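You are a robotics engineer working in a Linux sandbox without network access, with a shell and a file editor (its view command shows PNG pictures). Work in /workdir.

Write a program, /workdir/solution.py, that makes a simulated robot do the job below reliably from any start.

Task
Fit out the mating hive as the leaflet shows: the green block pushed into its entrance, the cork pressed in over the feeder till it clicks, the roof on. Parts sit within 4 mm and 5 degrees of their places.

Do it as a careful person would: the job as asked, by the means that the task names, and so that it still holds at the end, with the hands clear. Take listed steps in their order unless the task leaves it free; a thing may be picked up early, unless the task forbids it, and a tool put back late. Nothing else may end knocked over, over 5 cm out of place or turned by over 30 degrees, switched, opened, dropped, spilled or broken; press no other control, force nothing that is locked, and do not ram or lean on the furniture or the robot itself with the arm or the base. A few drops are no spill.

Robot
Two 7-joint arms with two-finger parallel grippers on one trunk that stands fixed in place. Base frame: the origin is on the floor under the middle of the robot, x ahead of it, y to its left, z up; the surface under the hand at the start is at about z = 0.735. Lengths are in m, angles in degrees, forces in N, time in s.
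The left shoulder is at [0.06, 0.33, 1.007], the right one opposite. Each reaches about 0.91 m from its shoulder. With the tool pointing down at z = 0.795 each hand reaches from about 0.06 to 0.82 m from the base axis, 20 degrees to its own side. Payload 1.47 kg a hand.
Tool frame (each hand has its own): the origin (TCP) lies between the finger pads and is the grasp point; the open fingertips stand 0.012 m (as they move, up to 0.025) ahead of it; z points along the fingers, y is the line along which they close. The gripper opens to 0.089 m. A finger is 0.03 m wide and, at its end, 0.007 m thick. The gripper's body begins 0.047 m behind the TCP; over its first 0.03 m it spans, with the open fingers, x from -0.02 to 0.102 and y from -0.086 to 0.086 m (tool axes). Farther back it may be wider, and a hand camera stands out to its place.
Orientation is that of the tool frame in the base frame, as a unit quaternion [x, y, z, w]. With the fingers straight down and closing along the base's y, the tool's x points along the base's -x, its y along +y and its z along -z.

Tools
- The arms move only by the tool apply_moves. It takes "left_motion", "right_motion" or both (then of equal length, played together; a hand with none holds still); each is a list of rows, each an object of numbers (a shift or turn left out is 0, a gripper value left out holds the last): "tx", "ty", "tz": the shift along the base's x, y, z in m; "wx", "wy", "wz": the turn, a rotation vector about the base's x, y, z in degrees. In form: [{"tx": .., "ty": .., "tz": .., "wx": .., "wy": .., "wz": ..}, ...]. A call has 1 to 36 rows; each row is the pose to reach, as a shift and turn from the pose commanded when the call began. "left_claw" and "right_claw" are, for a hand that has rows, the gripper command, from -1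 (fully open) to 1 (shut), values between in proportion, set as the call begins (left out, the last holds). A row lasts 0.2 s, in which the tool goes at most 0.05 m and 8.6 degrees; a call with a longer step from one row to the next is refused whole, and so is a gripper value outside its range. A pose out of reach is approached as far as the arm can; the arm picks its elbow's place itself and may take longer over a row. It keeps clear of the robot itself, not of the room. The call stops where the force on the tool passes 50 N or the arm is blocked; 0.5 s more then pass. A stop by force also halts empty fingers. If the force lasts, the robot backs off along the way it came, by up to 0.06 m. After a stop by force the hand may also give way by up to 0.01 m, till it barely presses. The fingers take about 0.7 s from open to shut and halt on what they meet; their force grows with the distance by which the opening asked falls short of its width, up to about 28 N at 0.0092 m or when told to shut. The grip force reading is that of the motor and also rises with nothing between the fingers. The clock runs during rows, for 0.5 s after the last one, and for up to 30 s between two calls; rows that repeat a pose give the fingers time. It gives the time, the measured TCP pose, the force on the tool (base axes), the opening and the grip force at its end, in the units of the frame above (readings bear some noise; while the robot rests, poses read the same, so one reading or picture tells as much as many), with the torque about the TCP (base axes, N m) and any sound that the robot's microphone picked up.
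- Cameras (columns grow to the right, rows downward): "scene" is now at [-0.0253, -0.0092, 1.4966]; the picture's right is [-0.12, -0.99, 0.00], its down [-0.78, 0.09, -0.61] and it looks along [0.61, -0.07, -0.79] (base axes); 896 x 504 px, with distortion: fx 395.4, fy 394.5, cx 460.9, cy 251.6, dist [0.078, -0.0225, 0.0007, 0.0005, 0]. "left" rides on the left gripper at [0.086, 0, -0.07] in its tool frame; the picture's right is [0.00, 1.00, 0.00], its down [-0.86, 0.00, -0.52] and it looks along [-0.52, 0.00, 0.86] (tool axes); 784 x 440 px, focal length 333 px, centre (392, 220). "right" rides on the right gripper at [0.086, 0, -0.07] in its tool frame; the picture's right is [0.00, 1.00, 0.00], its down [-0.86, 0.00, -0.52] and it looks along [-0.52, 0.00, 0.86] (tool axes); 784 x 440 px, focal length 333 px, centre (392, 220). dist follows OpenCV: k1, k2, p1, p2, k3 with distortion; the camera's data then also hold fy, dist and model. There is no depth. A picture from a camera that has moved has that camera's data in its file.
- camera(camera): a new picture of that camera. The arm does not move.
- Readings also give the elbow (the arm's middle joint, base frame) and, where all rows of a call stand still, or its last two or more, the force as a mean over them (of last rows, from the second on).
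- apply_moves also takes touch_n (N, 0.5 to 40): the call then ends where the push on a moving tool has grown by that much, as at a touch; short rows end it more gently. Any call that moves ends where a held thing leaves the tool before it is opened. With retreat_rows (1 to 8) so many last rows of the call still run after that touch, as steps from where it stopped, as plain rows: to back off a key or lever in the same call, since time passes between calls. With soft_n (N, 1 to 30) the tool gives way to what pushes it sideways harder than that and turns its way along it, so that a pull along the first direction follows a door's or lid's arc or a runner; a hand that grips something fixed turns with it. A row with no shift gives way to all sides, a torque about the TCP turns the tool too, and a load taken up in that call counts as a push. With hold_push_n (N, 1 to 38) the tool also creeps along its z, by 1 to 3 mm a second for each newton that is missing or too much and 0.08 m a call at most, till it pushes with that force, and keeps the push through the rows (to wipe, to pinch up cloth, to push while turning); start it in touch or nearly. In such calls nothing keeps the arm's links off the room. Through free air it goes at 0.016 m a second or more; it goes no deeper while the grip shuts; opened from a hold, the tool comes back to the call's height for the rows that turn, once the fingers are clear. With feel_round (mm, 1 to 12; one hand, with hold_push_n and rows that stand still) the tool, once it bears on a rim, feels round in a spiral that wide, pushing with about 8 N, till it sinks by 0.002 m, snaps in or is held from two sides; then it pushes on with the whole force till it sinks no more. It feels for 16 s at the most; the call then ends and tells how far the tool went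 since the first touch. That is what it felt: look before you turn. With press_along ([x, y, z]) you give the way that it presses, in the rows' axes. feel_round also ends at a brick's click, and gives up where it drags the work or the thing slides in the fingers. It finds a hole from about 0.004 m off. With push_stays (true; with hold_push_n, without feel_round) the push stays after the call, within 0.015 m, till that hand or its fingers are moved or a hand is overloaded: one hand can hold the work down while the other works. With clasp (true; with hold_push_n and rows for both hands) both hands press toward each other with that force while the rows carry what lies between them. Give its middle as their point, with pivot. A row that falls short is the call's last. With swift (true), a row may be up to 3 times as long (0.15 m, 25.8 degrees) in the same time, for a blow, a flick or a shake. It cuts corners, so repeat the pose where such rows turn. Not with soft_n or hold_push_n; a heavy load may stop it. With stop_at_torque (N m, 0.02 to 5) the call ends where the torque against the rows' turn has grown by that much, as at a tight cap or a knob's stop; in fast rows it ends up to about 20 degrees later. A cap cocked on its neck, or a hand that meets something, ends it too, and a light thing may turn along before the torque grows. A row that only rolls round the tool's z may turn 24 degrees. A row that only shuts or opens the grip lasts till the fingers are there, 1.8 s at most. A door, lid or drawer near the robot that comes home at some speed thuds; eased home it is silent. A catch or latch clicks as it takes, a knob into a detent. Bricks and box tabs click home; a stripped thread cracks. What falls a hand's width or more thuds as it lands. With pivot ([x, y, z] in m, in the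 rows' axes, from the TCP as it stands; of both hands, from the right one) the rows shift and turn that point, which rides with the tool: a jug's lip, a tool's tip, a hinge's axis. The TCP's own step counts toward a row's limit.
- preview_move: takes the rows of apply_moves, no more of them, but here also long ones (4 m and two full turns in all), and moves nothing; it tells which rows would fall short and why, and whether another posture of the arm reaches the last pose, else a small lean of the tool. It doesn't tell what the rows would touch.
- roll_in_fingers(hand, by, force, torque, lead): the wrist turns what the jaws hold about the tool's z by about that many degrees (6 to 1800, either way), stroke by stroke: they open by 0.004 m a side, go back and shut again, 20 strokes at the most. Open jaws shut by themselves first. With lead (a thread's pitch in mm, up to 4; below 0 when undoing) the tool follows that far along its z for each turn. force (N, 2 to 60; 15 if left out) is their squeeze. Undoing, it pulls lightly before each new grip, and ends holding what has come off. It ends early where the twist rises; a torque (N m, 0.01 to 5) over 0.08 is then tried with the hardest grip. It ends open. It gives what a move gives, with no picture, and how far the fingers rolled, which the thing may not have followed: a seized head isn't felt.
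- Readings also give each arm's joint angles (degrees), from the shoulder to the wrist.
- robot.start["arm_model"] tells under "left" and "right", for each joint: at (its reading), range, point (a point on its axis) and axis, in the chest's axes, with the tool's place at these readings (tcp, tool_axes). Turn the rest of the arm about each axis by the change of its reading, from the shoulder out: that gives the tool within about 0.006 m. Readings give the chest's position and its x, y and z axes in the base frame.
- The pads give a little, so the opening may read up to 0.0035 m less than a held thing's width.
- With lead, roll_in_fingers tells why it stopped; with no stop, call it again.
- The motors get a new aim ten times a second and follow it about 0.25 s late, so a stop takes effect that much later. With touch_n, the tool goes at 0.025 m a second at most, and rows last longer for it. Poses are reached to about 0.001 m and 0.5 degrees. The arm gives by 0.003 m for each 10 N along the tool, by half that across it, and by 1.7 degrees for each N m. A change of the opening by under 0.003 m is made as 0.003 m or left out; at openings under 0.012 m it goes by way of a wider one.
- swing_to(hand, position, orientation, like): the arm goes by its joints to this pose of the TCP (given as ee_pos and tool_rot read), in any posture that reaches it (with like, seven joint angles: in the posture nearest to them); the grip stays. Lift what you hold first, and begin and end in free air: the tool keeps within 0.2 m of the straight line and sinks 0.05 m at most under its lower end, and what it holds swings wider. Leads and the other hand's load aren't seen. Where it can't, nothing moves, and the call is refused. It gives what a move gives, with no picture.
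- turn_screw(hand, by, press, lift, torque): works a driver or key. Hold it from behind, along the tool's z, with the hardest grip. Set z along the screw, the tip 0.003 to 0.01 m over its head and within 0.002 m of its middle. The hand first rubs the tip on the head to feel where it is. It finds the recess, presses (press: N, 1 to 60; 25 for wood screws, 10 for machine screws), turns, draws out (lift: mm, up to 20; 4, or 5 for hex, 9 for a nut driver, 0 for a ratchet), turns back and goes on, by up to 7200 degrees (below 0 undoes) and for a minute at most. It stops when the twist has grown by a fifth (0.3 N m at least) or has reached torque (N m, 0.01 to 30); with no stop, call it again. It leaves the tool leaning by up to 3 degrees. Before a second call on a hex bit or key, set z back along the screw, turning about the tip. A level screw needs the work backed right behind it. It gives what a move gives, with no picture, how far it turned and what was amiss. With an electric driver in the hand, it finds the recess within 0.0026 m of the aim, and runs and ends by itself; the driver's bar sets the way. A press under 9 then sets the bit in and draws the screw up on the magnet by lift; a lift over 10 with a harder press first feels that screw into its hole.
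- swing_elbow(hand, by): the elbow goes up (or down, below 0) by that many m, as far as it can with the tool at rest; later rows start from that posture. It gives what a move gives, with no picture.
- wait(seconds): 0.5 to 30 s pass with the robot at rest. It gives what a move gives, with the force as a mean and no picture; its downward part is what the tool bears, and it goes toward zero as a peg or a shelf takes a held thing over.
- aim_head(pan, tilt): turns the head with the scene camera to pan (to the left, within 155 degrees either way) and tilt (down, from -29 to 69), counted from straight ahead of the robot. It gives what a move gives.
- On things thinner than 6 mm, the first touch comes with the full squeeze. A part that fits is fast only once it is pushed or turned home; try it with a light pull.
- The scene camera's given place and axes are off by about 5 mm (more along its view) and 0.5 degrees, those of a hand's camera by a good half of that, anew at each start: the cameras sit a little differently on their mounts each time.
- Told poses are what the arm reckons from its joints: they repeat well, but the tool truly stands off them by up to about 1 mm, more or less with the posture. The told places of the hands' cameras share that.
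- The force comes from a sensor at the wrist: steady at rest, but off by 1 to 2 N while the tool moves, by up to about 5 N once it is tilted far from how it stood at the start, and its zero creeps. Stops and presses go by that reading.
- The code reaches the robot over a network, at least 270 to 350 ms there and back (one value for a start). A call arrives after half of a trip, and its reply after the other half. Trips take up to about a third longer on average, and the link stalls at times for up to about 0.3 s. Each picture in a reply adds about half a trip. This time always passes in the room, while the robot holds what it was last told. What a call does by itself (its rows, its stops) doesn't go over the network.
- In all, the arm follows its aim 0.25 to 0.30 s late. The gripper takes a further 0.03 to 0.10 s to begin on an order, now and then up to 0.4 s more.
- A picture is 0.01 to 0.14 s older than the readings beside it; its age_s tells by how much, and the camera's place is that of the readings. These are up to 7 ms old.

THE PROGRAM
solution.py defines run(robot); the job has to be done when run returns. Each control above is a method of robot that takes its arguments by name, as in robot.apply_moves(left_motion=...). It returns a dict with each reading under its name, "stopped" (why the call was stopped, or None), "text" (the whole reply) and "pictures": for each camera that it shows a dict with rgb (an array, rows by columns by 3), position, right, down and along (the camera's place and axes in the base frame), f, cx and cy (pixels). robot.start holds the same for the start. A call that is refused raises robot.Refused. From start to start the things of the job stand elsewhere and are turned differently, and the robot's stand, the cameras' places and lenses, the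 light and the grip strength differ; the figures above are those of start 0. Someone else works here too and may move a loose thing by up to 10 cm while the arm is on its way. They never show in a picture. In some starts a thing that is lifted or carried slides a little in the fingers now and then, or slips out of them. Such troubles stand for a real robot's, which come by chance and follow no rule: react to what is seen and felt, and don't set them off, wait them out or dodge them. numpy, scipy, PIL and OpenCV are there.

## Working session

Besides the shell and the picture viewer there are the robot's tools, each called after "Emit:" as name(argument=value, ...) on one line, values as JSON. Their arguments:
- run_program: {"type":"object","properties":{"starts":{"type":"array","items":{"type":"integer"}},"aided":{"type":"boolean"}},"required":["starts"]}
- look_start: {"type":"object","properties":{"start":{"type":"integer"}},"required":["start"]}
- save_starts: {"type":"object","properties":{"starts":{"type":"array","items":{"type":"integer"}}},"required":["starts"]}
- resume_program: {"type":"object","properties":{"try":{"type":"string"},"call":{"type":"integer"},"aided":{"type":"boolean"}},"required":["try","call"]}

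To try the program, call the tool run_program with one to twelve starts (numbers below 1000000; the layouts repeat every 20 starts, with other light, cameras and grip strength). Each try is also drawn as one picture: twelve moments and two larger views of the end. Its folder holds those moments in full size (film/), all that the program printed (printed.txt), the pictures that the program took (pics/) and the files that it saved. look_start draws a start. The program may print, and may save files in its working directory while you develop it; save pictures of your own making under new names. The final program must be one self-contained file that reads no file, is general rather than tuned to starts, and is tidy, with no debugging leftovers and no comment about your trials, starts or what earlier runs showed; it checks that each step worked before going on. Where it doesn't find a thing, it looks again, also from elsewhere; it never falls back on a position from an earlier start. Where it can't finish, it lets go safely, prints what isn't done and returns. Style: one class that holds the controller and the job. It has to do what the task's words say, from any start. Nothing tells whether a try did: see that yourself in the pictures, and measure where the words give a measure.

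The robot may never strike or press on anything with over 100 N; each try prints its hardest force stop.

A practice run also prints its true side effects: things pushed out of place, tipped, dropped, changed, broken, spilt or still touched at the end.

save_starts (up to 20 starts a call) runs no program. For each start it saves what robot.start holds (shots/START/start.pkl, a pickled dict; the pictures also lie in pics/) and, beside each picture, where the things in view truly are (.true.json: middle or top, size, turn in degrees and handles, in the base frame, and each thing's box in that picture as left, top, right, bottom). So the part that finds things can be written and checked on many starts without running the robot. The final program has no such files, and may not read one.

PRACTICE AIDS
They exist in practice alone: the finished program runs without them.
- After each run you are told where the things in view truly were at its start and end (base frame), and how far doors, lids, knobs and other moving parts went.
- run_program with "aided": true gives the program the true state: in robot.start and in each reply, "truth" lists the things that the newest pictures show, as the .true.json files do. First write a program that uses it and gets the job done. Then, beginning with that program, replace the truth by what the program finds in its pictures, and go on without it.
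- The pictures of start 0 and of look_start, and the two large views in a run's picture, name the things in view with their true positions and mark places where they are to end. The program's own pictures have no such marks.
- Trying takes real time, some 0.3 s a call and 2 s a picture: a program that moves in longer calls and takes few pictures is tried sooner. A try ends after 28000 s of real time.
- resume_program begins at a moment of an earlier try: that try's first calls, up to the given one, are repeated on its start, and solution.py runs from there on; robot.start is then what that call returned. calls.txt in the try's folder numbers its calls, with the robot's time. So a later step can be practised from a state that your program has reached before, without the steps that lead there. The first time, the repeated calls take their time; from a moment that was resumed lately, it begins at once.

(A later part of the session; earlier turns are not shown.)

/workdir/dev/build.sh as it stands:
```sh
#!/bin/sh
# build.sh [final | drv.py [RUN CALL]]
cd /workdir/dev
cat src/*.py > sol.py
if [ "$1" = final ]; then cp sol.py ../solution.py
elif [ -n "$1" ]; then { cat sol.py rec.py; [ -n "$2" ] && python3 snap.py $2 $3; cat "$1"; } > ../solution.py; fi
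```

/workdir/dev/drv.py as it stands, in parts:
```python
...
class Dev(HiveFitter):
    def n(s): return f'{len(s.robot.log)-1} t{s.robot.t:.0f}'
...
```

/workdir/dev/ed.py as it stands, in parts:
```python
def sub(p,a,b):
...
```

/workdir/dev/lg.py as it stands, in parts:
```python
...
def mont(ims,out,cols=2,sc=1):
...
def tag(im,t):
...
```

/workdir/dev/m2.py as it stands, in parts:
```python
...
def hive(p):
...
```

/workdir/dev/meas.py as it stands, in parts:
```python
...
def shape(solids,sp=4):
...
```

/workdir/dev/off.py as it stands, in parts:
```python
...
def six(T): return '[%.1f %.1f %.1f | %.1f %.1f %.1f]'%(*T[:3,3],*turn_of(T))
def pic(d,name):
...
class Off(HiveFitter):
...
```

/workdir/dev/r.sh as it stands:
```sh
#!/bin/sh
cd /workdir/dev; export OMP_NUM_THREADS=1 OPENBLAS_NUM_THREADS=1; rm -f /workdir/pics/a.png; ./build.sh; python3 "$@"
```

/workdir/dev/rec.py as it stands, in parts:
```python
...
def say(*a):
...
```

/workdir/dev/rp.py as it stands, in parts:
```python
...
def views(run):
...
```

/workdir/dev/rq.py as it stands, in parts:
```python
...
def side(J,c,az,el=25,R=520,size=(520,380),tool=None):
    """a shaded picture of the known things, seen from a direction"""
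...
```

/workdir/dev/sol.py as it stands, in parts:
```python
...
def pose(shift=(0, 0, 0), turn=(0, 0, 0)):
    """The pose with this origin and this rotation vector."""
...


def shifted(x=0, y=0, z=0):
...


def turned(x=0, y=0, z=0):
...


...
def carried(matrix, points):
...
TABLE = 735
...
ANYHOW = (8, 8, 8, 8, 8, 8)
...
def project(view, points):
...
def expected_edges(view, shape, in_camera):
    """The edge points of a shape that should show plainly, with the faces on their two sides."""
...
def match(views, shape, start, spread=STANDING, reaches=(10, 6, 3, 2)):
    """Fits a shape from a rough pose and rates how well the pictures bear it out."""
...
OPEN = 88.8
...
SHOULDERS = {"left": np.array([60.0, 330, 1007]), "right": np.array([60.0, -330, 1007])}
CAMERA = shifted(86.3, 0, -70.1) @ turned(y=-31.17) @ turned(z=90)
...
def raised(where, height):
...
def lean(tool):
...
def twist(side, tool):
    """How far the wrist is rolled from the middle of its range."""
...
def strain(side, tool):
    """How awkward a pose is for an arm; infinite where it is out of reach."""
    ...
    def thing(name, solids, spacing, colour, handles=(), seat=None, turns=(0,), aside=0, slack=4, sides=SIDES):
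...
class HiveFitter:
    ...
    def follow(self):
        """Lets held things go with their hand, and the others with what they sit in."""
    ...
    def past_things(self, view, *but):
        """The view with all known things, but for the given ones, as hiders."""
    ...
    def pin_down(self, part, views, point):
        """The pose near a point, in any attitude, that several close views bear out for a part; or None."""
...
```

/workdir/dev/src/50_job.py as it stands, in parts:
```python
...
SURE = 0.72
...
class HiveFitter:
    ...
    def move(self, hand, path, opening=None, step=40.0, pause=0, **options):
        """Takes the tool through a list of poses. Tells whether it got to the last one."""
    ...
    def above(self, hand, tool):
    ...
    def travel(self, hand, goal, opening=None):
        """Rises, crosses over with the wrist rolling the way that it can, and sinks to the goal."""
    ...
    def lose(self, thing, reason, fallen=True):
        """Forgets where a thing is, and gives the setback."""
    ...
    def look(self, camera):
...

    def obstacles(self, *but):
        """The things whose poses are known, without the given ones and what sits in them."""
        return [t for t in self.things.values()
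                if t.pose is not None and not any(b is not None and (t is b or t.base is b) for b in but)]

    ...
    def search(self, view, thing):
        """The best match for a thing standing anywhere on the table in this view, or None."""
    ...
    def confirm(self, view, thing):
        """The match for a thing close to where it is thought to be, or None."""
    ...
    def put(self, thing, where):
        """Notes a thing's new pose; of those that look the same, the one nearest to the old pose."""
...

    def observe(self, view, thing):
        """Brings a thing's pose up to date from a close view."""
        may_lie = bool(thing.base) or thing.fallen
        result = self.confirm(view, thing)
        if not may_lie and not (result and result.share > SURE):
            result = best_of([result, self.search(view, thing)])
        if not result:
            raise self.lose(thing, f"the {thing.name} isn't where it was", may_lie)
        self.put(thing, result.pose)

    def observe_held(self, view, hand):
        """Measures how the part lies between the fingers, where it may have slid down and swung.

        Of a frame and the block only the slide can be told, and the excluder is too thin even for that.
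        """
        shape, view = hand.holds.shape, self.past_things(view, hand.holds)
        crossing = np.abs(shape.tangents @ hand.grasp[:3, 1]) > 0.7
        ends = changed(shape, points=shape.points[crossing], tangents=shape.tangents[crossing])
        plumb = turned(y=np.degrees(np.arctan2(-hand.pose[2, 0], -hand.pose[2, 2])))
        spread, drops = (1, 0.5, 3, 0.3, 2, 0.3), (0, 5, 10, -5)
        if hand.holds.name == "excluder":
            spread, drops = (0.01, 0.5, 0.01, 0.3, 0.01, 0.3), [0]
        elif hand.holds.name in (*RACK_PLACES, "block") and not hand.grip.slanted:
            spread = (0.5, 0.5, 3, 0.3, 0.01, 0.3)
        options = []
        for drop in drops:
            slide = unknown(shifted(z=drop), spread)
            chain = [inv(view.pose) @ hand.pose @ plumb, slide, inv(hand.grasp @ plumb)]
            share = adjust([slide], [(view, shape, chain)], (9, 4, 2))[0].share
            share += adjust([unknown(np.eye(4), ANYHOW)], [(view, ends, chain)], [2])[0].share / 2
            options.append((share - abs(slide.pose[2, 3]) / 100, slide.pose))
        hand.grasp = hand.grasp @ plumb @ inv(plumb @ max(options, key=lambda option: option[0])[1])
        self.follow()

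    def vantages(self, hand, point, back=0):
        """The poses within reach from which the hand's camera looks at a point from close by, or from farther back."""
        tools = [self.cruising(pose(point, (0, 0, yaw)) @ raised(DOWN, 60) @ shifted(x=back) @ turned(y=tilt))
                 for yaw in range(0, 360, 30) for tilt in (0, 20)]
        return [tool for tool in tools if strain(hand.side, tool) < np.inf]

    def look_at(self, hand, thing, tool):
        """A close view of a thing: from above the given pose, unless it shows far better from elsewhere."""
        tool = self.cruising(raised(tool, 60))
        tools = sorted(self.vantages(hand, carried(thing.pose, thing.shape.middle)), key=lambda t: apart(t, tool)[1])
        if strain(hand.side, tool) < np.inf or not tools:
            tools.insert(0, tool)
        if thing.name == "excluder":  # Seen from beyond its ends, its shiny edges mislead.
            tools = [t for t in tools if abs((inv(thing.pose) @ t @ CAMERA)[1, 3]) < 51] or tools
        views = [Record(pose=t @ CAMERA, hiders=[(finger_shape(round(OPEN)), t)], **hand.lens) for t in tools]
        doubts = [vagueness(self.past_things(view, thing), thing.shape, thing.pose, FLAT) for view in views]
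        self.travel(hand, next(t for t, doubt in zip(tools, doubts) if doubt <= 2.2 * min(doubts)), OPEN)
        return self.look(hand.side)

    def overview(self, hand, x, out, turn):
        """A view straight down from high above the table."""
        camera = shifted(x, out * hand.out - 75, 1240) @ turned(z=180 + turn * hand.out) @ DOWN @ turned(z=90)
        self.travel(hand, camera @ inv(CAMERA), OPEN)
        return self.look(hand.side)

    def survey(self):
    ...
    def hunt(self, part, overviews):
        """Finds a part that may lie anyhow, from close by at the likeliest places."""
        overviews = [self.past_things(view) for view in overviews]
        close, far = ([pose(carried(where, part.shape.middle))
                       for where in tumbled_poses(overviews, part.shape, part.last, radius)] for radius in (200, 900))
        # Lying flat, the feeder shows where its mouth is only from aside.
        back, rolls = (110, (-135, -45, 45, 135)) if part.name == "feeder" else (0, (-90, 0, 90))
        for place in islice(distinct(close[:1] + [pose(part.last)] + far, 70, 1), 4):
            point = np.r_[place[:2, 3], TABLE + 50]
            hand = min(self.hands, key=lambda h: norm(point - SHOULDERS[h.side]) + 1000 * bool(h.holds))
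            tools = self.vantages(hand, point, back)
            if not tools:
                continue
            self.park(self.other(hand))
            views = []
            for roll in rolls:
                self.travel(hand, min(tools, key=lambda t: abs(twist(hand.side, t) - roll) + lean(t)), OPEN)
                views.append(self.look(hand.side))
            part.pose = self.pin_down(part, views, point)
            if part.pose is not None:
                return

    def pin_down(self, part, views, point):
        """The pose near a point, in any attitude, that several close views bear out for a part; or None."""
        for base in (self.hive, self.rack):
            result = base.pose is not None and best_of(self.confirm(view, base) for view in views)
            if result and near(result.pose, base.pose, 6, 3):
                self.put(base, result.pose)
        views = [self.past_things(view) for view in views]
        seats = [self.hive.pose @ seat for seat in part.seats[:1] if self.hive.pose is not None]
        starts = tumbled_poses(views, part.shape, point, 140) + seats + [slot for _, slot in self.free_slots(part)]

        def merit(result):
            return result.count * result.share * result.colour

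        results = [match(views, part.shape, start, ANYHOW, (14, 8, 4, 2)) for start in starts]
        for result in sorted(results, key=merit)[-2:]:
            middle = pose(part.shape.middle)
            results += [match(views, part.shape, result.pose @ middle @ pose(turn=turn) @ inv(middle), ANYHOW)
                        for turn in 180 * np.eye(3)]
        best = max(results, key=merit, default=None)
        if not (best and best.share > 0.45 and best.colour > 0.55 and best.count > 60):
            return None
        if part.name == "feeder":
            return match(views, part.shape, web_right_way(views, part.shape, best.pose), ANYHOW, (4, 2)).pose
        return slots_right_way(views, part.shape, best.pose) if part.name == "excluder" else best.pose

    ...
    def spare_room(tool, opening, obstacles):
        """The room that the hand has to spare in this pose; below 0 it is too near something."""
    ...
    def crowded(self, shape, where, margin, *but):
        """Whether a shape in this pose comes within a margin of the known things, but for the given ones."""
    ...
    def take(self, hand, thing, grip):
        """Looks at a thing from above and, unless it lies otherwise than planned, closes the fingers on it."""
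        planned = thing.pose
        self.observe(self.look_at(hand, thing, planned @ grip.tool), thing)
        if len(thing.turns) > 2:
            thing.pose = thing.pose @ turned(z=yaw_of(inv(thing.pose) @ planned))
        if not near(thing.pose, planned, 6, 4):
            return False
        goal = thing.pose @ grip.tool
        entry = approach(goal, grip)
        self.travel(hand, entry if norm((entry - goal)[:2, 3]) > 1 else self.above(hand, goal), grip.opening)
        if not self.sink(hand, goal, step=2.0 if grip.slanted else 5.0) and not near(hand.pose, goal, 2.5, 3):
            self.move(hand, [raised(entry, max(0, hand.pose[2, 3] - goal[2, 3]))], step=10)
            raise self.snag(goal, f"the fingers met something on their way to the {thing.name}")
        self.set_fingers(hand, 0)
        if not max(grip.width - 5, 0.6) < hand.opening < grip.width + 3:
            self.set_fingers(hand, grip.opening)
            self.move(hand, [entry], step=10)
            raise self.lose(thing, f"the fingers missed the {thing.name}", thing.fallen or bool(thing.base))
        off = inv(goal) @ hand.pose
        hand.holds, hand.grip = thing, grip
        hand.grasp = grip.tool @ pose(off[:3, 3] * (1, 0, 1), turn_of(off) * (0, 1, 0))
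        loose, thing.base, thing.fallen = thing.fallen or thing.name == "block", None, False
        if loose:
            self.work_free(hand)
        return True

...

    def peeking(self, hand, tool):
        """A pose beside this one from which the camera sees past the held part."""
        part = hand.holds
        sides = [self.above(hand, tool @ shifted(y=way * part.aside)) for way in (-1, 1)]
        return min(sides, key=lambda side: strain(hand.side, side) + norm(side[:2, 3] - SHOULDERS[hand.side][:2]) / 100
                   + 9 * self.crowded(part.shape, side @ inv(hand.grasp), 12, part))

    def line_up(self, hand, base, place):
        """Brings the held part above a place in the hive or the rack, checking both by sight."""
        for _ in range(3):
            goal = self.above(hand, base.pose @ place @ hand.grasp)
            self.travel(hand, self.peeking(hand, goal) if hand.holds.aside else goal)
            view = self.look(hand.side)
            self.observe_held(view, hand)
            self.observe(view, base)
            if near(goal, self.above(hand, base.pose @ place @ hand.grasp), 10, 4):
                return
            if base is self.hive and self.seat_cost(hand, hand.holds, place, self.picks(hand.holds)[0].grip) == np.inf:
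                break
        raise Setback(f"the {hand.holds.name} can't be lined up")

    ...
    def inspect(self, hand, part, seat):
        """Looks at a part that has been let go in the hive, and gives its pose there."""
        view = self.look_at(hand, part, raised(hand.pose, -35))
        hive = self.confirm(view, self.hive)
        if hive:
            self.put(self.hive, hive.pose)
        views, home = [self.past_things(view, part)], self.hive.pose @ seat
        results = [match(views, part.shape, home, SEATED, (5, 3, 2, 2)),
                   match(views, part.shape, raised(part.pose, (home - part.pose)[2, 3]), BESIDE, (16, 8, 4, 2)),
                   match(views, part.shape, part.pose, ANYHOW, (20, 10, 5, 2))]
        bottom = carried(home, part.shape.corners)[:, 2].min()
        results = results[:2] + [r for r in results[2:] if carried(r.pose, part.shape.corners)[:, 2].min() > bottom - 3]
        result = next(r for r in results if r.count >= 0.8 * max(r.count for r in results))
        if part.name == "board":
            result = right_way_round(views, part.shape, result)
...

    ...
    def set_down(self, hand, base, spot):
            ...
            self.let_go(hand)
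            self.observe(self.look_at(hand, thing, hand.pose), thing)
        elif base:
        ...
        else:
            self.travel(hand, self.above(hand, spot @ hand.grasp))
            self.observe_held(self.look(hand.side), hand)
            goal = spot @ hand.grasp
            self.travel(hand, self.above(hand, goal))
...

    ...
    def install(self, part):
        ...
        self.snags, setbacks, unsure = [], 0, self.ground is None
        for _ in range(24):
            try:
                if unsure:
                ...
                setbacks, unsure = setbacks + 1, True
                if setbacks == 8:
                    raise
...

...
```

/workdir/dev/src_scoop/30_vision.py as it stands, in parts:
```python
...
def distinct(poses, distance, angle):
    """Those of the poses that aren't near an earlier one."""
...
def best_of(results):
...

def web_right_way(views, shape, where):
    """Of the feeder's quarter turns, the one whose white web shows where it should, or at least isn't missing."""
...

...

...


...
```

View /workdir/pics/x.png

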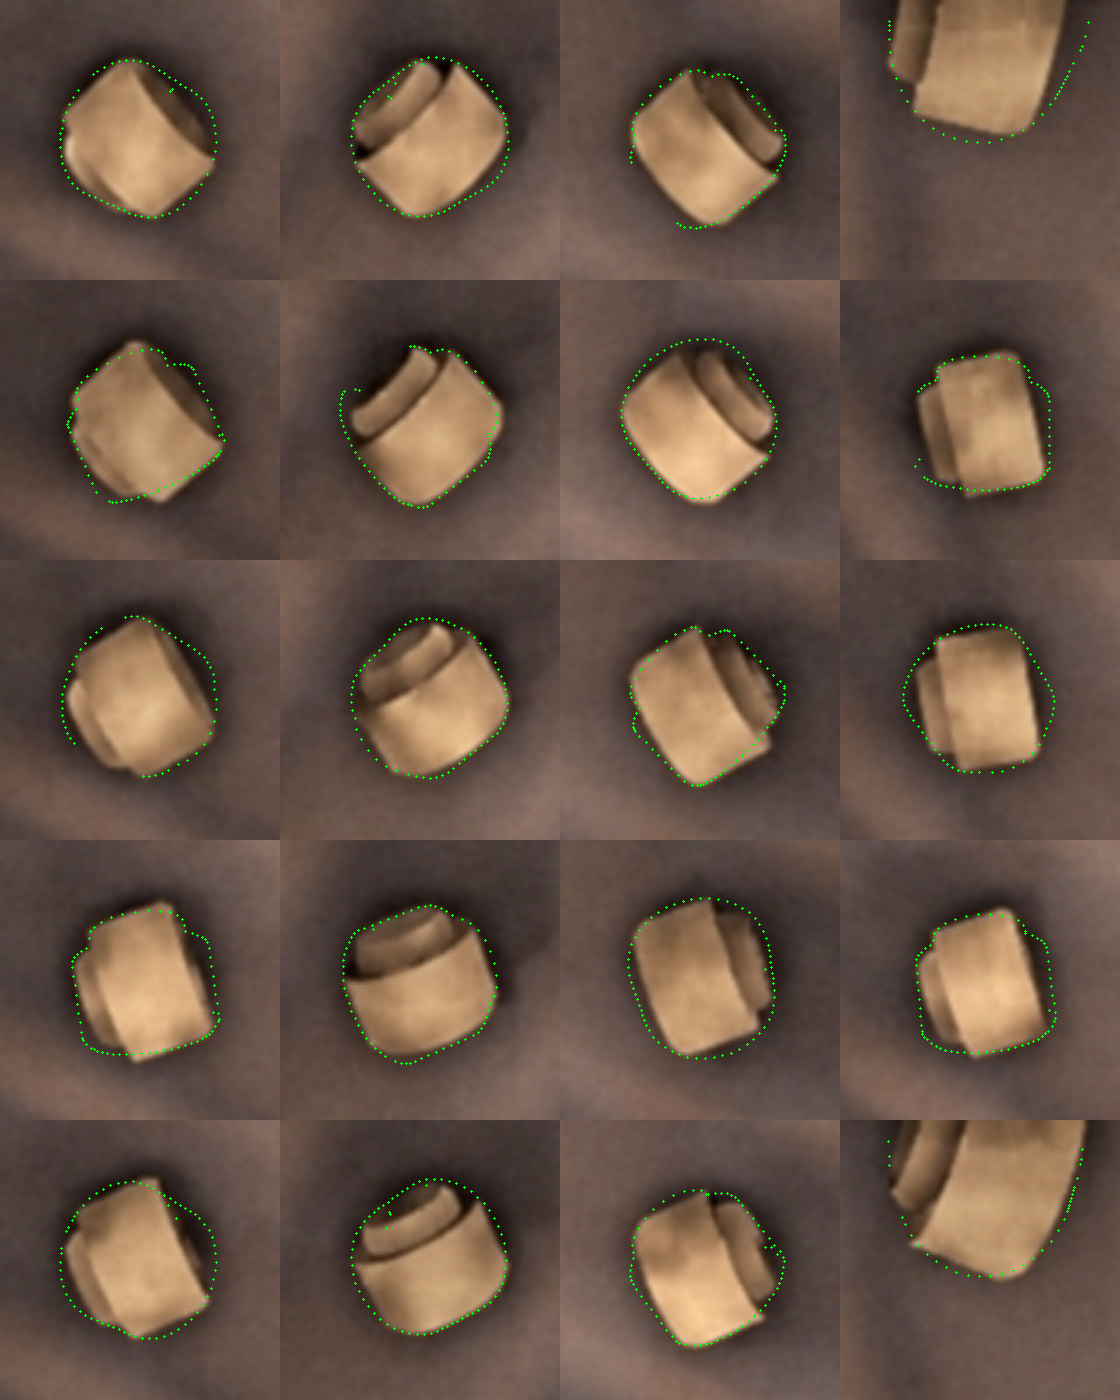

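```bash
cd /workdir/dev; cat > x.py <<'E'
from off import *
from lg import mont,tag
import time
d='/workdir/runs/046_start138'
J=Off(d)
c=J.things['cork'];p0=c.pose[:3,3].copy();print(six(c.pose))
for t in J.parts:
    if t.name not in('cork','roof'): t.base=J.hive;t.place=t.seats[0]
J.follow();c.pose=None
ims=[]
for ns,nx in(((268,270,272),274),((291,293,295),297),((320,322,324),326),((348,351,353),356),((382,384,387),389),((474,476,478),482)):
    vs=[J.v(n) for n in ns]
    pt=np.r_[p0[:2],TABLE+50] if ns[0]<400 else carried(J.hive.pose@c.seats[0],np.zeros(3))
    P=J.pin_down(c,vs,pt)
    pv=[J.past_things(v) for v in vs]
    mid=carried(P,c.shape.middle)
    t0=time.process_time()
    R=[match(pv,c.shape,pose(mid)@turned(z=yaw)@turned(x=tl)@pose(-c.shape.middle),ANYHOW,(8,4,2,2)) for yaw,tl in [(y,90) for y in range(0,360,30)]+[(0,0),(0,180)]]
    R.sort(key=lambda r:-r.count*r.share*r.colour)
    r0=match(pv,c.shape,P,ANYHOW,(2,))
    print(ns,'old %.2f %d'%(r0.share,r0.count),P[:3,2].round(2),time.process_time()-t0)
    for r in R[:4]: print('    %.2f %d %.2f'%(r.share,r.count,r.colour),carried(r.pose,c.shape.middle).round(1),r.pose[:3,2].round(2))
    P=R[0].pose
    for v in vs+[J.v(nx)]:
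        m=project(v,carried(inv(v.pose),carried(P,c.shape.middle))).astype(int)
        m=np.clip(m,50,v.size-51)
        im=cv2.resize(np.clip(v.rgb*1.3,0,255).astype(np.uint8)[m[1]-50:m[1]+50,m[0]-50:m[0]+50],None,fx=2.4,fy=2.4,interpolation=cv2.INTER_CUBIC)
        e=expected_edges(v,c.shape,inv(v.pose)@P)
        for p in e.pixels: cv2.circle(im,tuple(((p-m+50.5)*2.4).astype(int)),1,(0,255,0),-1)
        ims.append(im)
mont(ims,'x.png',4)
E
./r.sh x.py
```

```text
[343.6 22.5 735.0 | -0.0 0.0 13.6]
(268, 270, 272) old 0.51 98 [-0.2 -0.8  0.6] 1.1978550199999987
    0.82 214 0.89 [333.2  13.4 749.7] [-0.9  0.3 -0. ]
    0.81 215 0.89 [333.2  13.4 749.7] [-0.9  0.3 -0. ]
    0.66 139 0.86 [329.2  15.  749.4] [ 0.9 -0.4  0.1]
    0.56 117 0.85 [331.4  14.8 743.8] [ 0.1 -0.2  1. ]
(291, 293, 295) old 0.53 103 [0.5 0.7 0.5] 1.212603890000004
    0.83 222 0.88 [333.2  13.5 750.1] [-0.9  0.3 -0. ]
    0.82 220 0.88 [333.2  13.5 750.2] [-0.9  0.3 -0. ]
    0.46 103 0.88 [330.4  14.  750. ] [ 0.9 -0.4 -0.2]
    0.42 109 0.86 [331.4  13.4 749.1] [ 0.5  0.8 -0. ]
(320, 322, 324) old 0.44 82 [-0.1 -0.9  0.5] 1.2262527500000004
    0.83 214 0.90 [331.4  11.2 749.8] [-0.9  0.5  0. ]
    0.55 145 0.90 [331.1  12.1 749.5] [-0.9  0.4  0. ]
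    0.48 121 0.86 [329.1  12.3 745.9] [ 0.1 -0.1  1. ]
    0.47 106 0.86 [329.3  12.  750.9] [ 0.1  0.1 -1. ]
(348, 351, 353) old 0.50 99 [0.6 0.5 0.6] 1.1105796889999908
    0.79 192 0.90 [330.3  10.  749.4] [-0.8  0.6  0. ]
    0.80 186 0.91 [330.2  10.  749.5] [-0.8  0.6  0. ]
    0.55 117 0.86 [327.8  12.  749.3] [ 0.8 -0.5  0.1]
    0.44 109 0.85 [328.2  11.8 746.3] [-0.  -0.1  1. ]
(382, 384, 387) old 0.47 95 [-0.2 -0.7  0.7] 1.2344650300000097
    0.81 206 0.89 [326.8  11.8 748.9] [-0.8  0.6  0. ]
    0.80 205 0.90 [326.8  11.7 749. ] [-0.8  0.6  0. ]
    0.56 110 0.88 [324.4  13.6 748.7] [ 0.8 -0.5 -0.2]
    0.46 118 0.86 [326.   13.5 747.6] [-0.4 -0.9 -0. ]Traceback (most recent call last):
  File "/workdir/dev/x.py", line 16, in <module>
    mid=carried(P,c.shape.middle)
  File "/workdir/dev/sol.py", line 64, in carried
    return np.asarray(points, float) @ matrix[:3, :3].T + matrix[:3, 3]
                                       ~~~~~~^^^^^^^^
TypeError: 'NoneType' object is not subscriptable
```

View /workdir/pics/x.png

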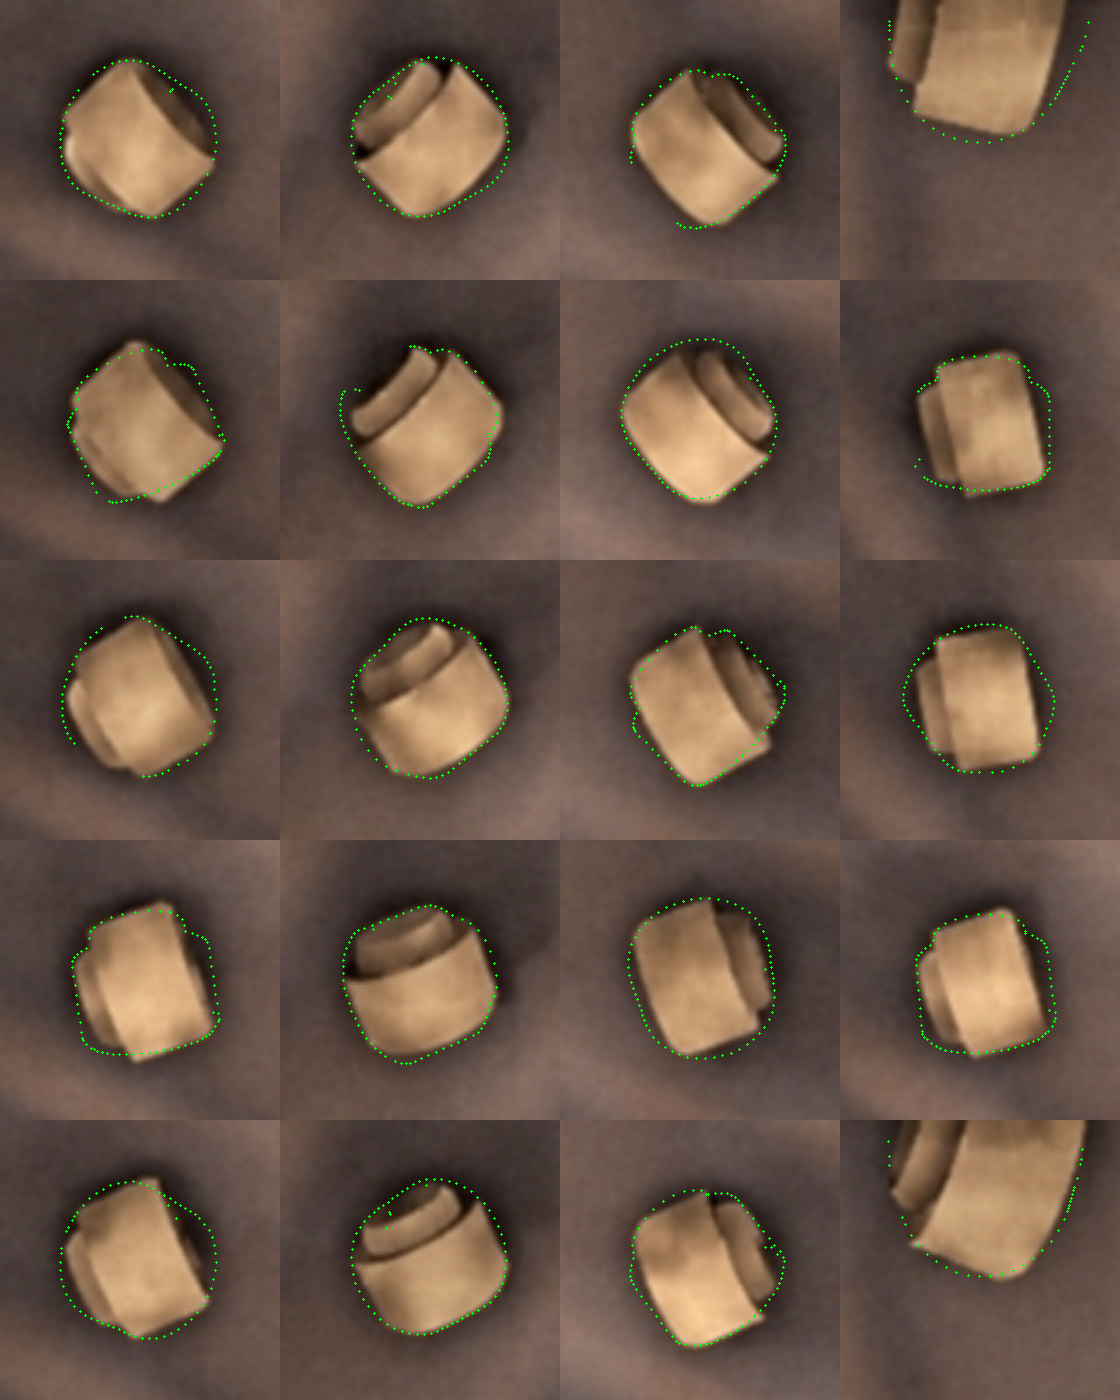

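```bash
cd /workdir/dev; cat > x.py <<'E'
from off import *
from lg import mont,tag
ims=[]
for s in (143,159,138):
    d='/workdir/runs/046_start%d'%s
    names=[os.path.basename(f)[:-4] for f in sorted(glob.glob(d+'/pics/*.png'))]
    sel=[n for n in names if 'scene' not in n][5:13]
    ims+=[tag(pic(d,n)['rgb'],n) for n in sel]
mont(ims,'x.png',4,0.45)
E
./r.sh x.py
```

```text
(no output)
```

View /workdir/pics/x.png

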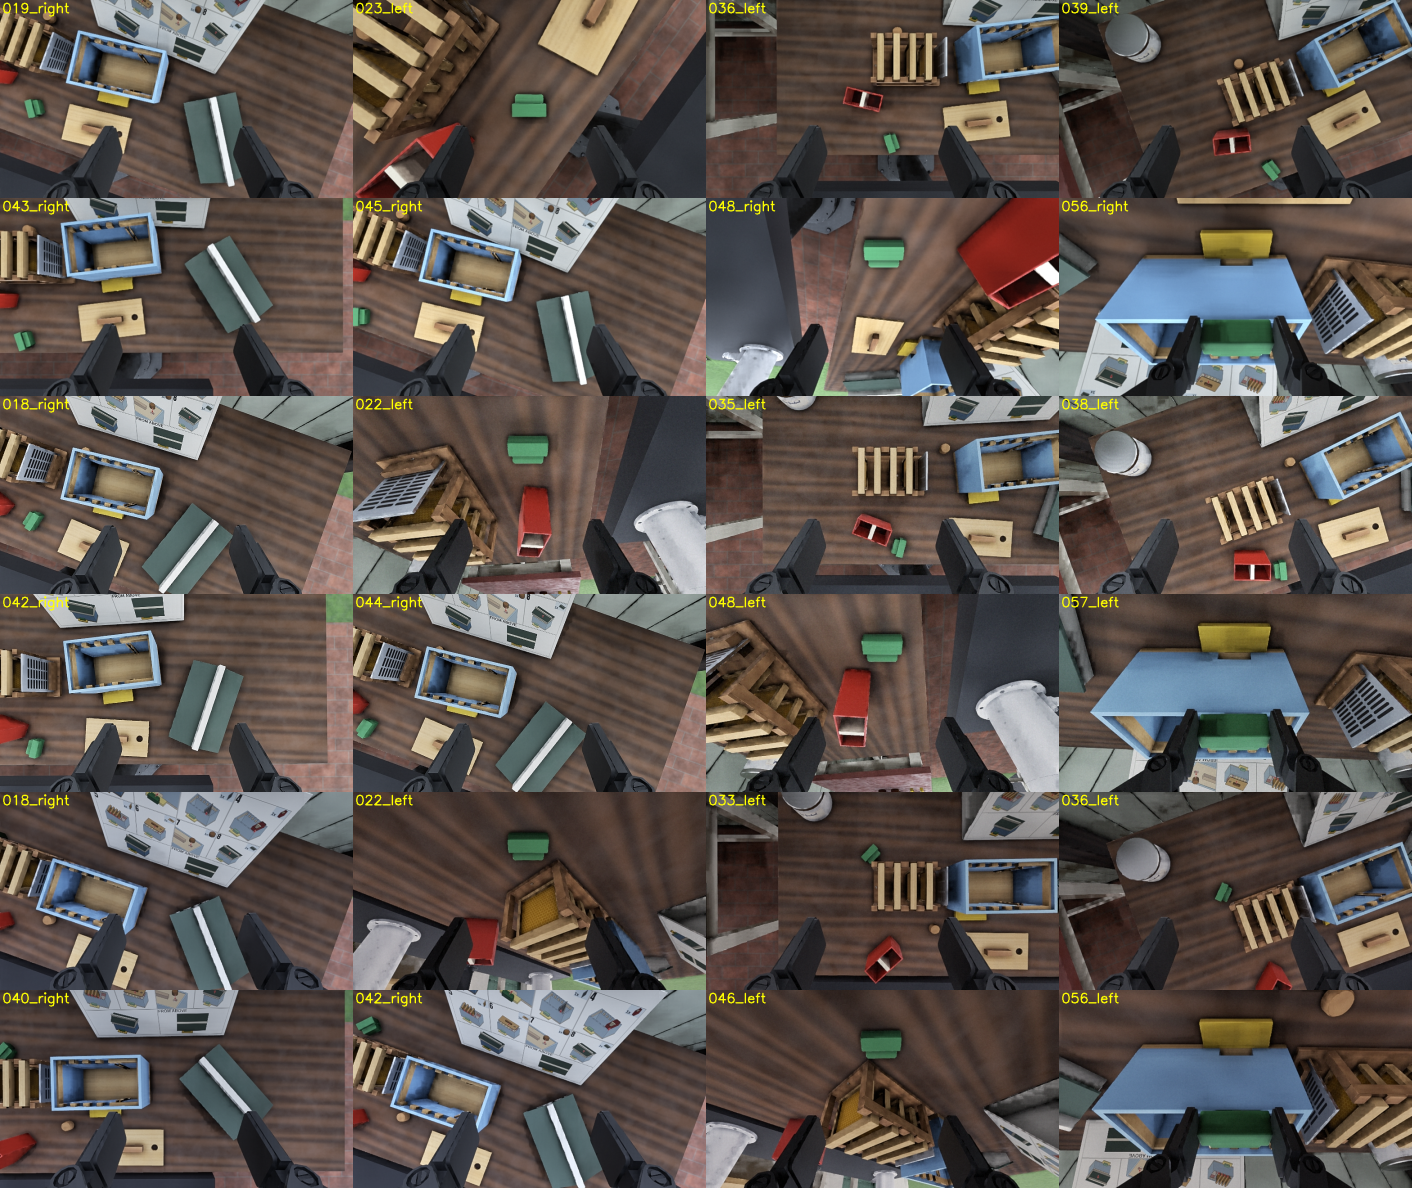

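```bash
cd /workdir/dev; cat ed.py; cat > e.py <<'E'
def edit(f,pairs):
    s=open(f).read()
    for a,b in pairs:
        if isinstance(a,tuple):
            i=s.index(a[0]);j=s.index(a[1],i);s=s[:i]+b+s[j:]
        else:
            assert s.count(a)==1,(a,s.count(a));s=s.replace(a,b)
    open(f,'w').write(s)
edit('src/30_vision.py',[('def web_right_way(','''def look_alikes(part, where):
    """The poses about the same middle that a fit may have taken for this one."""
    middle = pose(part.shape.middle)
    if part.name == "cork":
        rests = [np.eye(4), turned(x=180)] + [turned(z=yaw) @ turned(x=90) for yaw in range(0, 360, 24)]
        return [pose(carried(where, part.shape.middle)) @ rest @ inv(middle) for rest in rests]
    return [where @ middle @ pose(turn=turn) @ inv(middle) for turn in 180 * np.eye(3)]


def web_right_way(''')])
edit('src/50_job.py',[
('''    def obstacles(self, *but):''','''    def look_from(self, hand, tool):
        """The hand's view from a pose. A part that it holds is measured on the way."""
        self.travel(hand, tool, None if hand.holds else OPEN)
        view = self.look(hand.side)
        if hand.holds:
            self.observe_held(view, hand)
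        return view

    def obstacles(self, *but):'''),
(('    def observe(self, view, thing):','    def observe_held'),'''    def observe(self, hand, thing, tools):
        """Brings a thing's pose up to date from the first of these poses from which it can be made out."""
        may_lie = bool(thing.base) or thing.fallen
        for tool in islice(distinct(tools, 70, 50), 3):
            view = self.look_from(hand, tool)
            result = self.confirm(view, thing)
            if not may_lie and not (result and result.share > SURE):
                result = best_of([result, self.search(view, thing)])
            if result:
                return self.put(thing, result.pose)
        raise self.lose(thing, f"the {thing.name} isn't where it was", may_lie)

'''),
('''    def vantages(self, hand, point, back=0):''','''    def can_hover(self, hand, tool):
        """Whether the hand reaches this pose, and has room there with what it holds."""
        part = hand.holds
        return (strain(hand.side, tool) < np.inf and self.spare_room(tool, OPEN, self.obstacles(part)) >= 0
                and not (part and self.crowded(part.shape, tool @ inv(hand.grasp), 12, part)))

    def vantages(self, hand, point, back=0):'''),
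('''        return [tool for tool in tools if strain(hand.side, tool) < np.inf]

    def look_at(self, hand, thing, tool):
        """A close view of a thing: from above the given pose, unless it shows far better from elsewhere."""''',
'''        return [tool for tool in tools if self.can_hover(hand, tool)]

    def viewpoints(self, hand, thing, tool):
        """The poses from which a thing shows well from close by, those most like the given one first."""'''),
('''        self.travel(hand, next(t for t, doubt in zip(tools, doubts) if doubt <= 2.2 * min(doubts)), OPEN)
        return self.look(hand.side)
''','''        return [t for t, doubt in zip(tools, doubts) if doubt <= 2.2 * min(doubts)]

    def peeks(self, hand, tool):
        """The poses, at this one or beside it, from which the camera sees past the held part; the best come first."""
        aside = hand.holds.aside
        sides = sorted((self.above(hand, tool @ shifted(y=way * (aside or 100))) for way in (-1, 1)),
                       key=lambda side: strain(hand.side, side) + norm(side[:2, 3] - SHOULDERS[hand.side][:2]) / 100)
        free = [side for side in sides if self.can_hover(hand, side)]
        return (free or sides[:1]) if aside else [tool] + free
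'''),
('''        self.travel(hand, camera @ inv(CAMERA), OPEN)
        return self.look(hand.side)
''','''        return self.look_from(hand, camera @ inv(CAMERA))
'''),
('''            views = []
            for roll in rolls:
                self.travel(hand, min(tools, key=lambda t: abs(twist(hand.side, t) - roll) + lean(t)), OPEN)
                views.append(self.look(hand.side))
''','''            views = [self.look_from(hand, min(tools, key=lambda t: abs(twist(hand.side, t) - roll) + lean(t)))
                     for roll in rolls]
'''),
('''            middle = pose(part.shape.middle)
            results += [match(views, part.shape, result.pose @ middle @ pose(turn=turn) @ inv(middle), ANYHOW)
                        for turn in 180 * np.eye(3)]
''','''            results += [match(views, part.shape, start, ANYHOW) for start in look_alikes(part, result.pose)]
'''),
('self.observe(self.look_at(hand, thing, planned @ grip.tool), thing)','self.observe(hand, thing, self.viewpoints(hand, thing, planned @ grip.tool))'),
('''            self.move(hand, [entry], step=10)
            raise self.lose''','''            self.move(hand, [entry], step=10)
            self.snags.append(goal)
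            raise self.lose'''),
(('    def peeking(','    def line_up'),''),
('''            self.travel(hand, self.peeking(hand, goal) if hand.holds.aside else goal)
            view = self.look(hand.side)
            self.observe_held(view, hand)
            self.observe(view, base)
''','''            self.observe(hand, base, self.peeks(hand, goal))
'''),
('view = self.look_at(hand, part, raised(hand.pose, -35))','view = self.look_from(hand, self.viewpoints(hand, part, raised(hand.pose, -35))[0])'),
('self.observe(self.look_at(hand, thing, hand.pose), thing)','self.observe(hand, thing, self.viewpoints(hand, thing, hand.pose))'),
('''            self.travel(hand, self.above(hand, spot @ hand.grasp))
            self.observe_held(self.look(hand.side), hand)
''','''            self.look_from(hand, self.above(hand, spot @ hand.grasp))
'''),
('for _ in range(24):\n            try:','for _ in range(30):\n            try:'),
('if setbacks == 8:','if setbacks == 10:'),
])
E
python3 e.py; grep -n "look_at\|peeking\|\.observe(" src/*.py drv.py drop.py rec.py | cut -c1-170; cat drv.py; cat drop.py; cat dropbuild.sh
```

```text
def sub(p,a,b):
    s=open(p).read();assert s.count(a)==1,(s.count(a),a);open(p,'w').write(s.replace(a,b))
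def between(p,a,b,new):
    s=open(p).read();i=s.index(a);j=s.index(b,i);open(p,'w').write(s[:i]+new+s[j:])
G,SH,VI,RE,J=['src/%s.py'%n for n in('10_geometry','20_shapes','30_vision','40_reach','50_job')]
src/50_job.py:636:        self.observe(hand, thing, self.viewpoints(hand, thing, planned @ grip.tool))
src/50_job.py:686:            self.observe(hand, base, self.peeks(hand, goal))
src/50_job.py:856:            self.observe(hand, thing, self.viewpoints(hand, thing, hand.pose))
drv.py:18:        old=thing.pose;super().observe(view,thing);r=s.robot.last
drop.py:18:        old=thing.pose;super().observe(view,thing);r=s.robot.last

_S=Setback
class Setback(RuntimeError):
    def __init__(s,m):
        super().__init__(m); m and say('!! SETBACK',len(_R.log)-1,m)
class Dev(HiveFitter):
    def n(s): return f'{len(s.robot.log)-1} t{s.robot.t:.0f}'
    def survey(s,*a,**k):
        t0=_tm.process_time();super().survey(*a,**k)
        say(s.n(),'survey cpu %.0f'%(_tm.process_time()-t0),'; '.join(f'{t.name} {versus(s.robot,t)}' for t in s.things.values() if not t.base))
    def plan(s,part):
        t0=_tm.process_time();p=super().plan(part)
        say(s.n(),'PLAN',part.name,':',p.thing.name,p.hand.side,'lean %.0f cost %.1f'%(lean(p.grip.tool),p.cost),'' if p.spot is None else 'to '+six(p.spot),'cpu %.0f'%(_tm.process_time()-t0))
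        return p
    def confirm(s,view,thing):
        r=super().confirm(view,thing);s.robot.last=r;return r
    def observe(s,view,thing):
        old=thing.pose;super().observe(view,thing);r=s.robot.last
        say('  ',s.n(),'obs',thing.name,'moved %.1f %.1f'%apart(old,thing.pose),'SEARCHED' if not r else 'sh %.2f col %.2f n %d'%(r.share,r.colour,r.count),versus(s.robot,thing))
    def observe_held(s,view,hand):
        old=hand.grasp;super().observe_held(view,hand)
        say('  ',s.n(),'held',six(inv(hand.grasp)@old),'w%.1f'%hand.opening,versus(s.robot,hand.holds))
    def pin_down(s,part,views,point):
        t0=_tm.process_time();p=super().pin_down(part,views,point)
        say('  ',s.n(),'PIN',part.name,point,None if p is None else six(p)+' slant %.0f '%slant(p)+versus(s.robot,changed(part,pose=p)),'cpu %.0f'%(_tm.process_time()-t0));return p
    def take(s,hand,thing,grip):
        r=super().take(hand,thing,grip);say('  ',s.n(),'took' if r else 'REPLAN','w%.1f'%hand.opening,hand.force);return r
    def let_go(s,hand):
        say('  ',s.n(),'let go at',six(inv(s.hive.pose)@hand.holds.pose) if s.hive.pose is not None else '',hand.force);super().let_go(hand)
    def inspect(s,hand,part,*a):
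        p=super().inspect(hand,part,*a);say('  ',s.n(),'inspect',six(p),versus(s.robot,part),'| hive',versus(s.robot,s.hive));return p
def run(robot):
    global _R
    np.set_printoptions(suppress=True, linewidth=170,precision=1)
    _R=robot=Rec(robot)
    try:
        J=globals().get('Drop',Dev)(robot)
        if 'SNAP' in globals(): restore(J,SNAP); J.take_in(robot.start)
        robot.job=J
        if 'SNAP' in globals(): J.parts=J.parts
        J.run(); say(J.n(),'END' if all(p.fitted for p in J.parts) else 'GAVE UP')
    except Exception:
        say(_tb.format_exc()[-900:]); print('failed')
    finally: robot.save()

_S=Setback
class Setback(RuntimeError):
    def __init__(s,m):
        super().__init__(m); m and say('!! SETBACK',len(_R.log)-1,m)
class Dev(HiveFitter):
    def n(s): return f'{len(s.robot.log)-1} t{s.robot.t:.0f}'
    def survey(s,*a,**k):
        t0=_tm.process_time();super().survey(*a,**k)
        say(s.n(),'survey cpu %.0f'%(_tm.process_time()-t0),'; '.join(f'{t.name} {versus(s.robot,t)}' for t in s.things.values() if not t.base))
    def plan(s,part):
        t0=_tm.process_time();p=super().plan(part)
        say(s.n(),'PLAN',part.name,':',p.thing.name,p.hand.side,'lean %.0f cost %.1f'%(lean(p.grip.tool),p.cost),'' if p.spot is None else 'to '+six(p.spot),'cpu %.0f'%(_tm.process_time()-t0))
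        return p
    def confirm(s,view,thing):
        r=super().confirm(view,thing);s.robot.last=r;return r
    def observe(s,view,thing):
        old=thing.pose;super().observe(view,thing);r=s.robot.last
        say('  ',s.n(),'obs',thing.name,'moved %.1f %.1f'%apart(old,thing.pose),'SEARCHED' if not r else 'sh %.2f col %.2f n %d'%(r.share,r.colour,r.count),versus(s.robot,thing))
    def observe_held(s,view,hand):
        old=hand.grasp;super().observe_held(view,hand)
        say('  ',s.n(),'held',six(inv(hand.grasp)@old),'w%.1f'%hand.opening,versus(s.robot,hand.holds))
    def pin_down(s,part,views,point):
        t0=_tm.process_time();p=super().pin_down(part,views,point)
        say('  ',s.n(),'PIN',part.name,point,None if p is None else six(p)+' slant %.0f '%slant(p)+versus(s.robot,changed(part,pose=p)),'cpu %.0f'%(_tm.process_time()-t0));return p
    def take(s,hand,thing,grip):
        r=super().take(hand,thing,grip);say('  ',s.n(),'took' if r else 'REPLAN','w%.1f'%hand.opening,hand.force);return r
    def let_go(s,hand):
        say('  ',s.n(),'let go at',six(inv(s.hive.pose)@hand.holds.pose) if s.hive.pose is not None else '',hand.force);super().let_go(hand)
    def inspect(s,hand,part,*a):
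        p=super().inspect(hand,part,*a);say('  ',s.n(),'inspect',six(p),versus(s.robot,part),'| hive',versus(s.robot,s.hive));return p
def run(robot):
    global _R
    np.set_printoptions(suppress=True, linewidth=170,precision=1)
    _R=robot=Rec(robot)
    try:
        J=globals().get('Drop',Dev)(robot)
        if 'SNAP' in globals(): restore(J,SNAP); J.take_in(robot.start)
        robot.job=J
        if 'SNAP' in globals(): J.parts=J.parts
        J.run(); say(J.n(),'END' if all(p.fitted for p in J.parts) else 'GAVE UP')
    except Exception:
        say(_tb.format_exc()[-900:]); print('failed')
    finally: robot.save()

class Drop(Dev):
    """opens the fingers once at a random moment of a carry"""
    def __init__(s,robot):
        super().__init__(robot);s.dropped=[]
        s.rng=np.random.default_rng(SALT+int(np.asarray(robot.start['pictures']['scene']['rgb'],int).sum()%100000) if robot.start.get('pictures') else SALT)
        s.pending=None
    def take(s,hand,thing,grip):
        r=super().take(hand,thing,grip)
        if r and thing.seats and thing.name not in s.dropped:
            s.dropped.append(thing.name)
            if s.rng.random()<CHANCE.get(thing.name[:5],0): s.pending=s.rng.random()*1.15-0.15
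        return r
    def travel(s,hand,goal,opening=None):
        if s.pending is None or not hand.holds: return super().travel(hand,goal,opening)
        share,s.pending=s.pending,None
        s.rise(hand)
        R=s.robot;real=R.apply_moves
        def split(**kw):
            del R.apply_moves
            key=hand.side+'_motion';rows=kw[key];k=max(0,int(share*len(rows)))
            P=[np.eye(4)]+[pose([r[c] for c in('tx','ty','tz')],[r[c] for c in('wx','wy','wz')]) for r in rows]
            if k: real(**{key:rows[:k]})
            rest=[dict(zip(('tx','ty','tz','wx','wy','wz'),np.r_[(p-P[k])[:3,3],turn_of(p@inv(P[k]))].tolist())) for p in P[k+1:k+4]]
            real(**{key:rest,hand.side+'_claw':float(1-2*min(hand.grip.width+12,OPEN)/OPEN)})
            o=dict(real(**{key:[dict(tx=0)]*3,hand.side+'_claw':1.0}));o['stopped']='the held thing left the tool'
            say('   DROPPED',hand.holds.name,'row',k,'of',len(rows));return o
        R.apply_moves=split
        super().travel(hand,goal,opening)
    def install(s,part):
        try: super().install(part)
        except Setback as e:
            say('!! SETBACK GIVE UP',part.name,e)
            for h in s.hands: s.clear_off(h)
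    def run(s):
        if 'ONLY' in globals():
            s.parts_all=s.parts
            for p in s.parts:
                if p.name[:5] in ONLY: s.install(p)
            say(s.n(),'ONLY DONE',[p.name for p in s.parts if p.fitted])
            for h in s.hands: s.clear_off(h)
        else: super().run()
SALT=11
CHANCE=dict(exclu=1);ONLY=('exclu',)
#!/bin/sh
# dropbuild.sh SALT "dict(...)" [RUN CALL]
cd /workdir/dev
{ cat drv.py drop0.py; echo "SALT=$1"; echo "CHANCE=$2"; } > drop.py; ./build.sh drop.py $3 $4
```

```bash
cd /workdir/dev; python3 - <<'E'
from ed import *
sub('drv.py','''    def observe(s,view,thing):
        old=thing.pose;super().observe(view,thing);r=s.robot.last
        say('  ',s.n(),'obs',thing.name,''','''    def look_from(s,hand,tool):
        s.robot.looks=getattr(s.robot,'looks',0)+1;return super().look_from(hand,tool)
    def observe(s,hand,thing,tools):
        s.robot.looks=0
        old=thing.pose;super().observe(hand,thing,tools);r=s.robot.last
        say('  ',s.n(),'obs',thing.name,'LOOKS %d'%s.robot.looks if s.robot.looks>1 else '',''')
E
cat rec.py | head -40; cat st.py; ./dropbuild.sh 21 "dict(cork=1);ONLY=('board','cork')"; cd ..; python3 -c "import solution"
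```

```text
import pickle as _pk, time as _tm, traceback as _tb
_out=open('dev.txt','w')
def say(*a):
    print(*a,file=_out,flush=True)
class Rec:
    """dev only: logs every call and reply"""
    def __init__(s,robot):
        s._r=robot; s.start=robot.start; s.Refused=robot.Refused; s.log=[('start',{},s._slim(robot.start))]; s.job=None; s.snaps={}; s.truth=robot.start.get('truth'); s.t=0
    def _slim(s,o):
        d=dict(o); d['pictures']={c:{k:(v if k!='rgb' else cv2.imencode('.png',v)[1]) for k,v in p.items()} for c,p in o.get('pictures',{}).items()}
        return d
    def snap(s):
        J=s.job
        if J: s.snaps[len(s.log)-1]=_pk.dumps(dict(things={n:{k:(v.name if k=='base' and v else v) for k,v in vars(t).items() if k not in('shape','grips','rescue','drags','turns','solids','sides')} for n,t in J.things.items()},
            hands=[{k:(v.name if k=='holds' and v else v) for k,v in vars(h).items()} for h in J.hands],
            rest={k:v for k,v in vars(J).items() if k not in('robot','things','hands','hive','rack','leaflet','parts','reply') and not callable(v)}))
    def __getattr__(s,n):
        f=getattr(s._r,n)
        def g(**kw):
            s.snap()
            try: o=f(**kw)
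            except s.Refused as e:
                say('   REFUSED',len(s.log),n,str(e)[:150])
                s.log.append((n,kw,{'refused':str(e),'pictures':{}})); raise
            if o.get('truth'): s.truth=o['truth']
            s.t=o.get('time_s',s.t)
            if o.get('heard'): say('   HEARD',len(s.log),o['heard'])
            if o.get('stopped') and 'as much as was asked' not in str(o['stopped']): say('   STOP',len(s.log),str(o['stopped'])[:150])
            s.log.append((n,kw,s._slim(o))); return o
        return g
    def save(s):
        _pk.dump(s.snaps,open('snaps.pkl','wb'))
        for i in range(0,len(s.log),150): _pk.dump(s.log[i:i+150],open('log%s.pkl'%('_%02d'%(i//150) if i else ''),'wb'))
def restore(J,blob):
    import base64,zlib
    d=_pk.loads(zlib.decompress(base64.b64decode(blob)) if blob[:1]!=b'\x80' else blob)
    for n,t in d['things'].items():
        vars(J.things[n]).update(t)
        if t['base']: J.things[n].base=J.things[t['base']]
# st.py RUN : one line a start with the true end state, plus the setbacks
import sys,glob,re,json
for d in sorted(glob.glob(f'/workdir/runs/{int(sys.argv[1]):03d}_*'),key=lambda d:int(d.split('start')[-1])):
    t=open(d+'/dev.txt').read().splitlines()
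    print(d.split('/')[-1],t[-1] if 'END' in t[-1] else 'FAIL '+[l for l in t if l.strip()][-1][:120])
    for l in t:
        if re.search(r'DROPPED|PIN|SETBACK|STOP|REFUSED|SEARCHED|HEARD(?! \d+ snap)|PLAN.*: hive',l): print('    ',l.strip()[:170])
```

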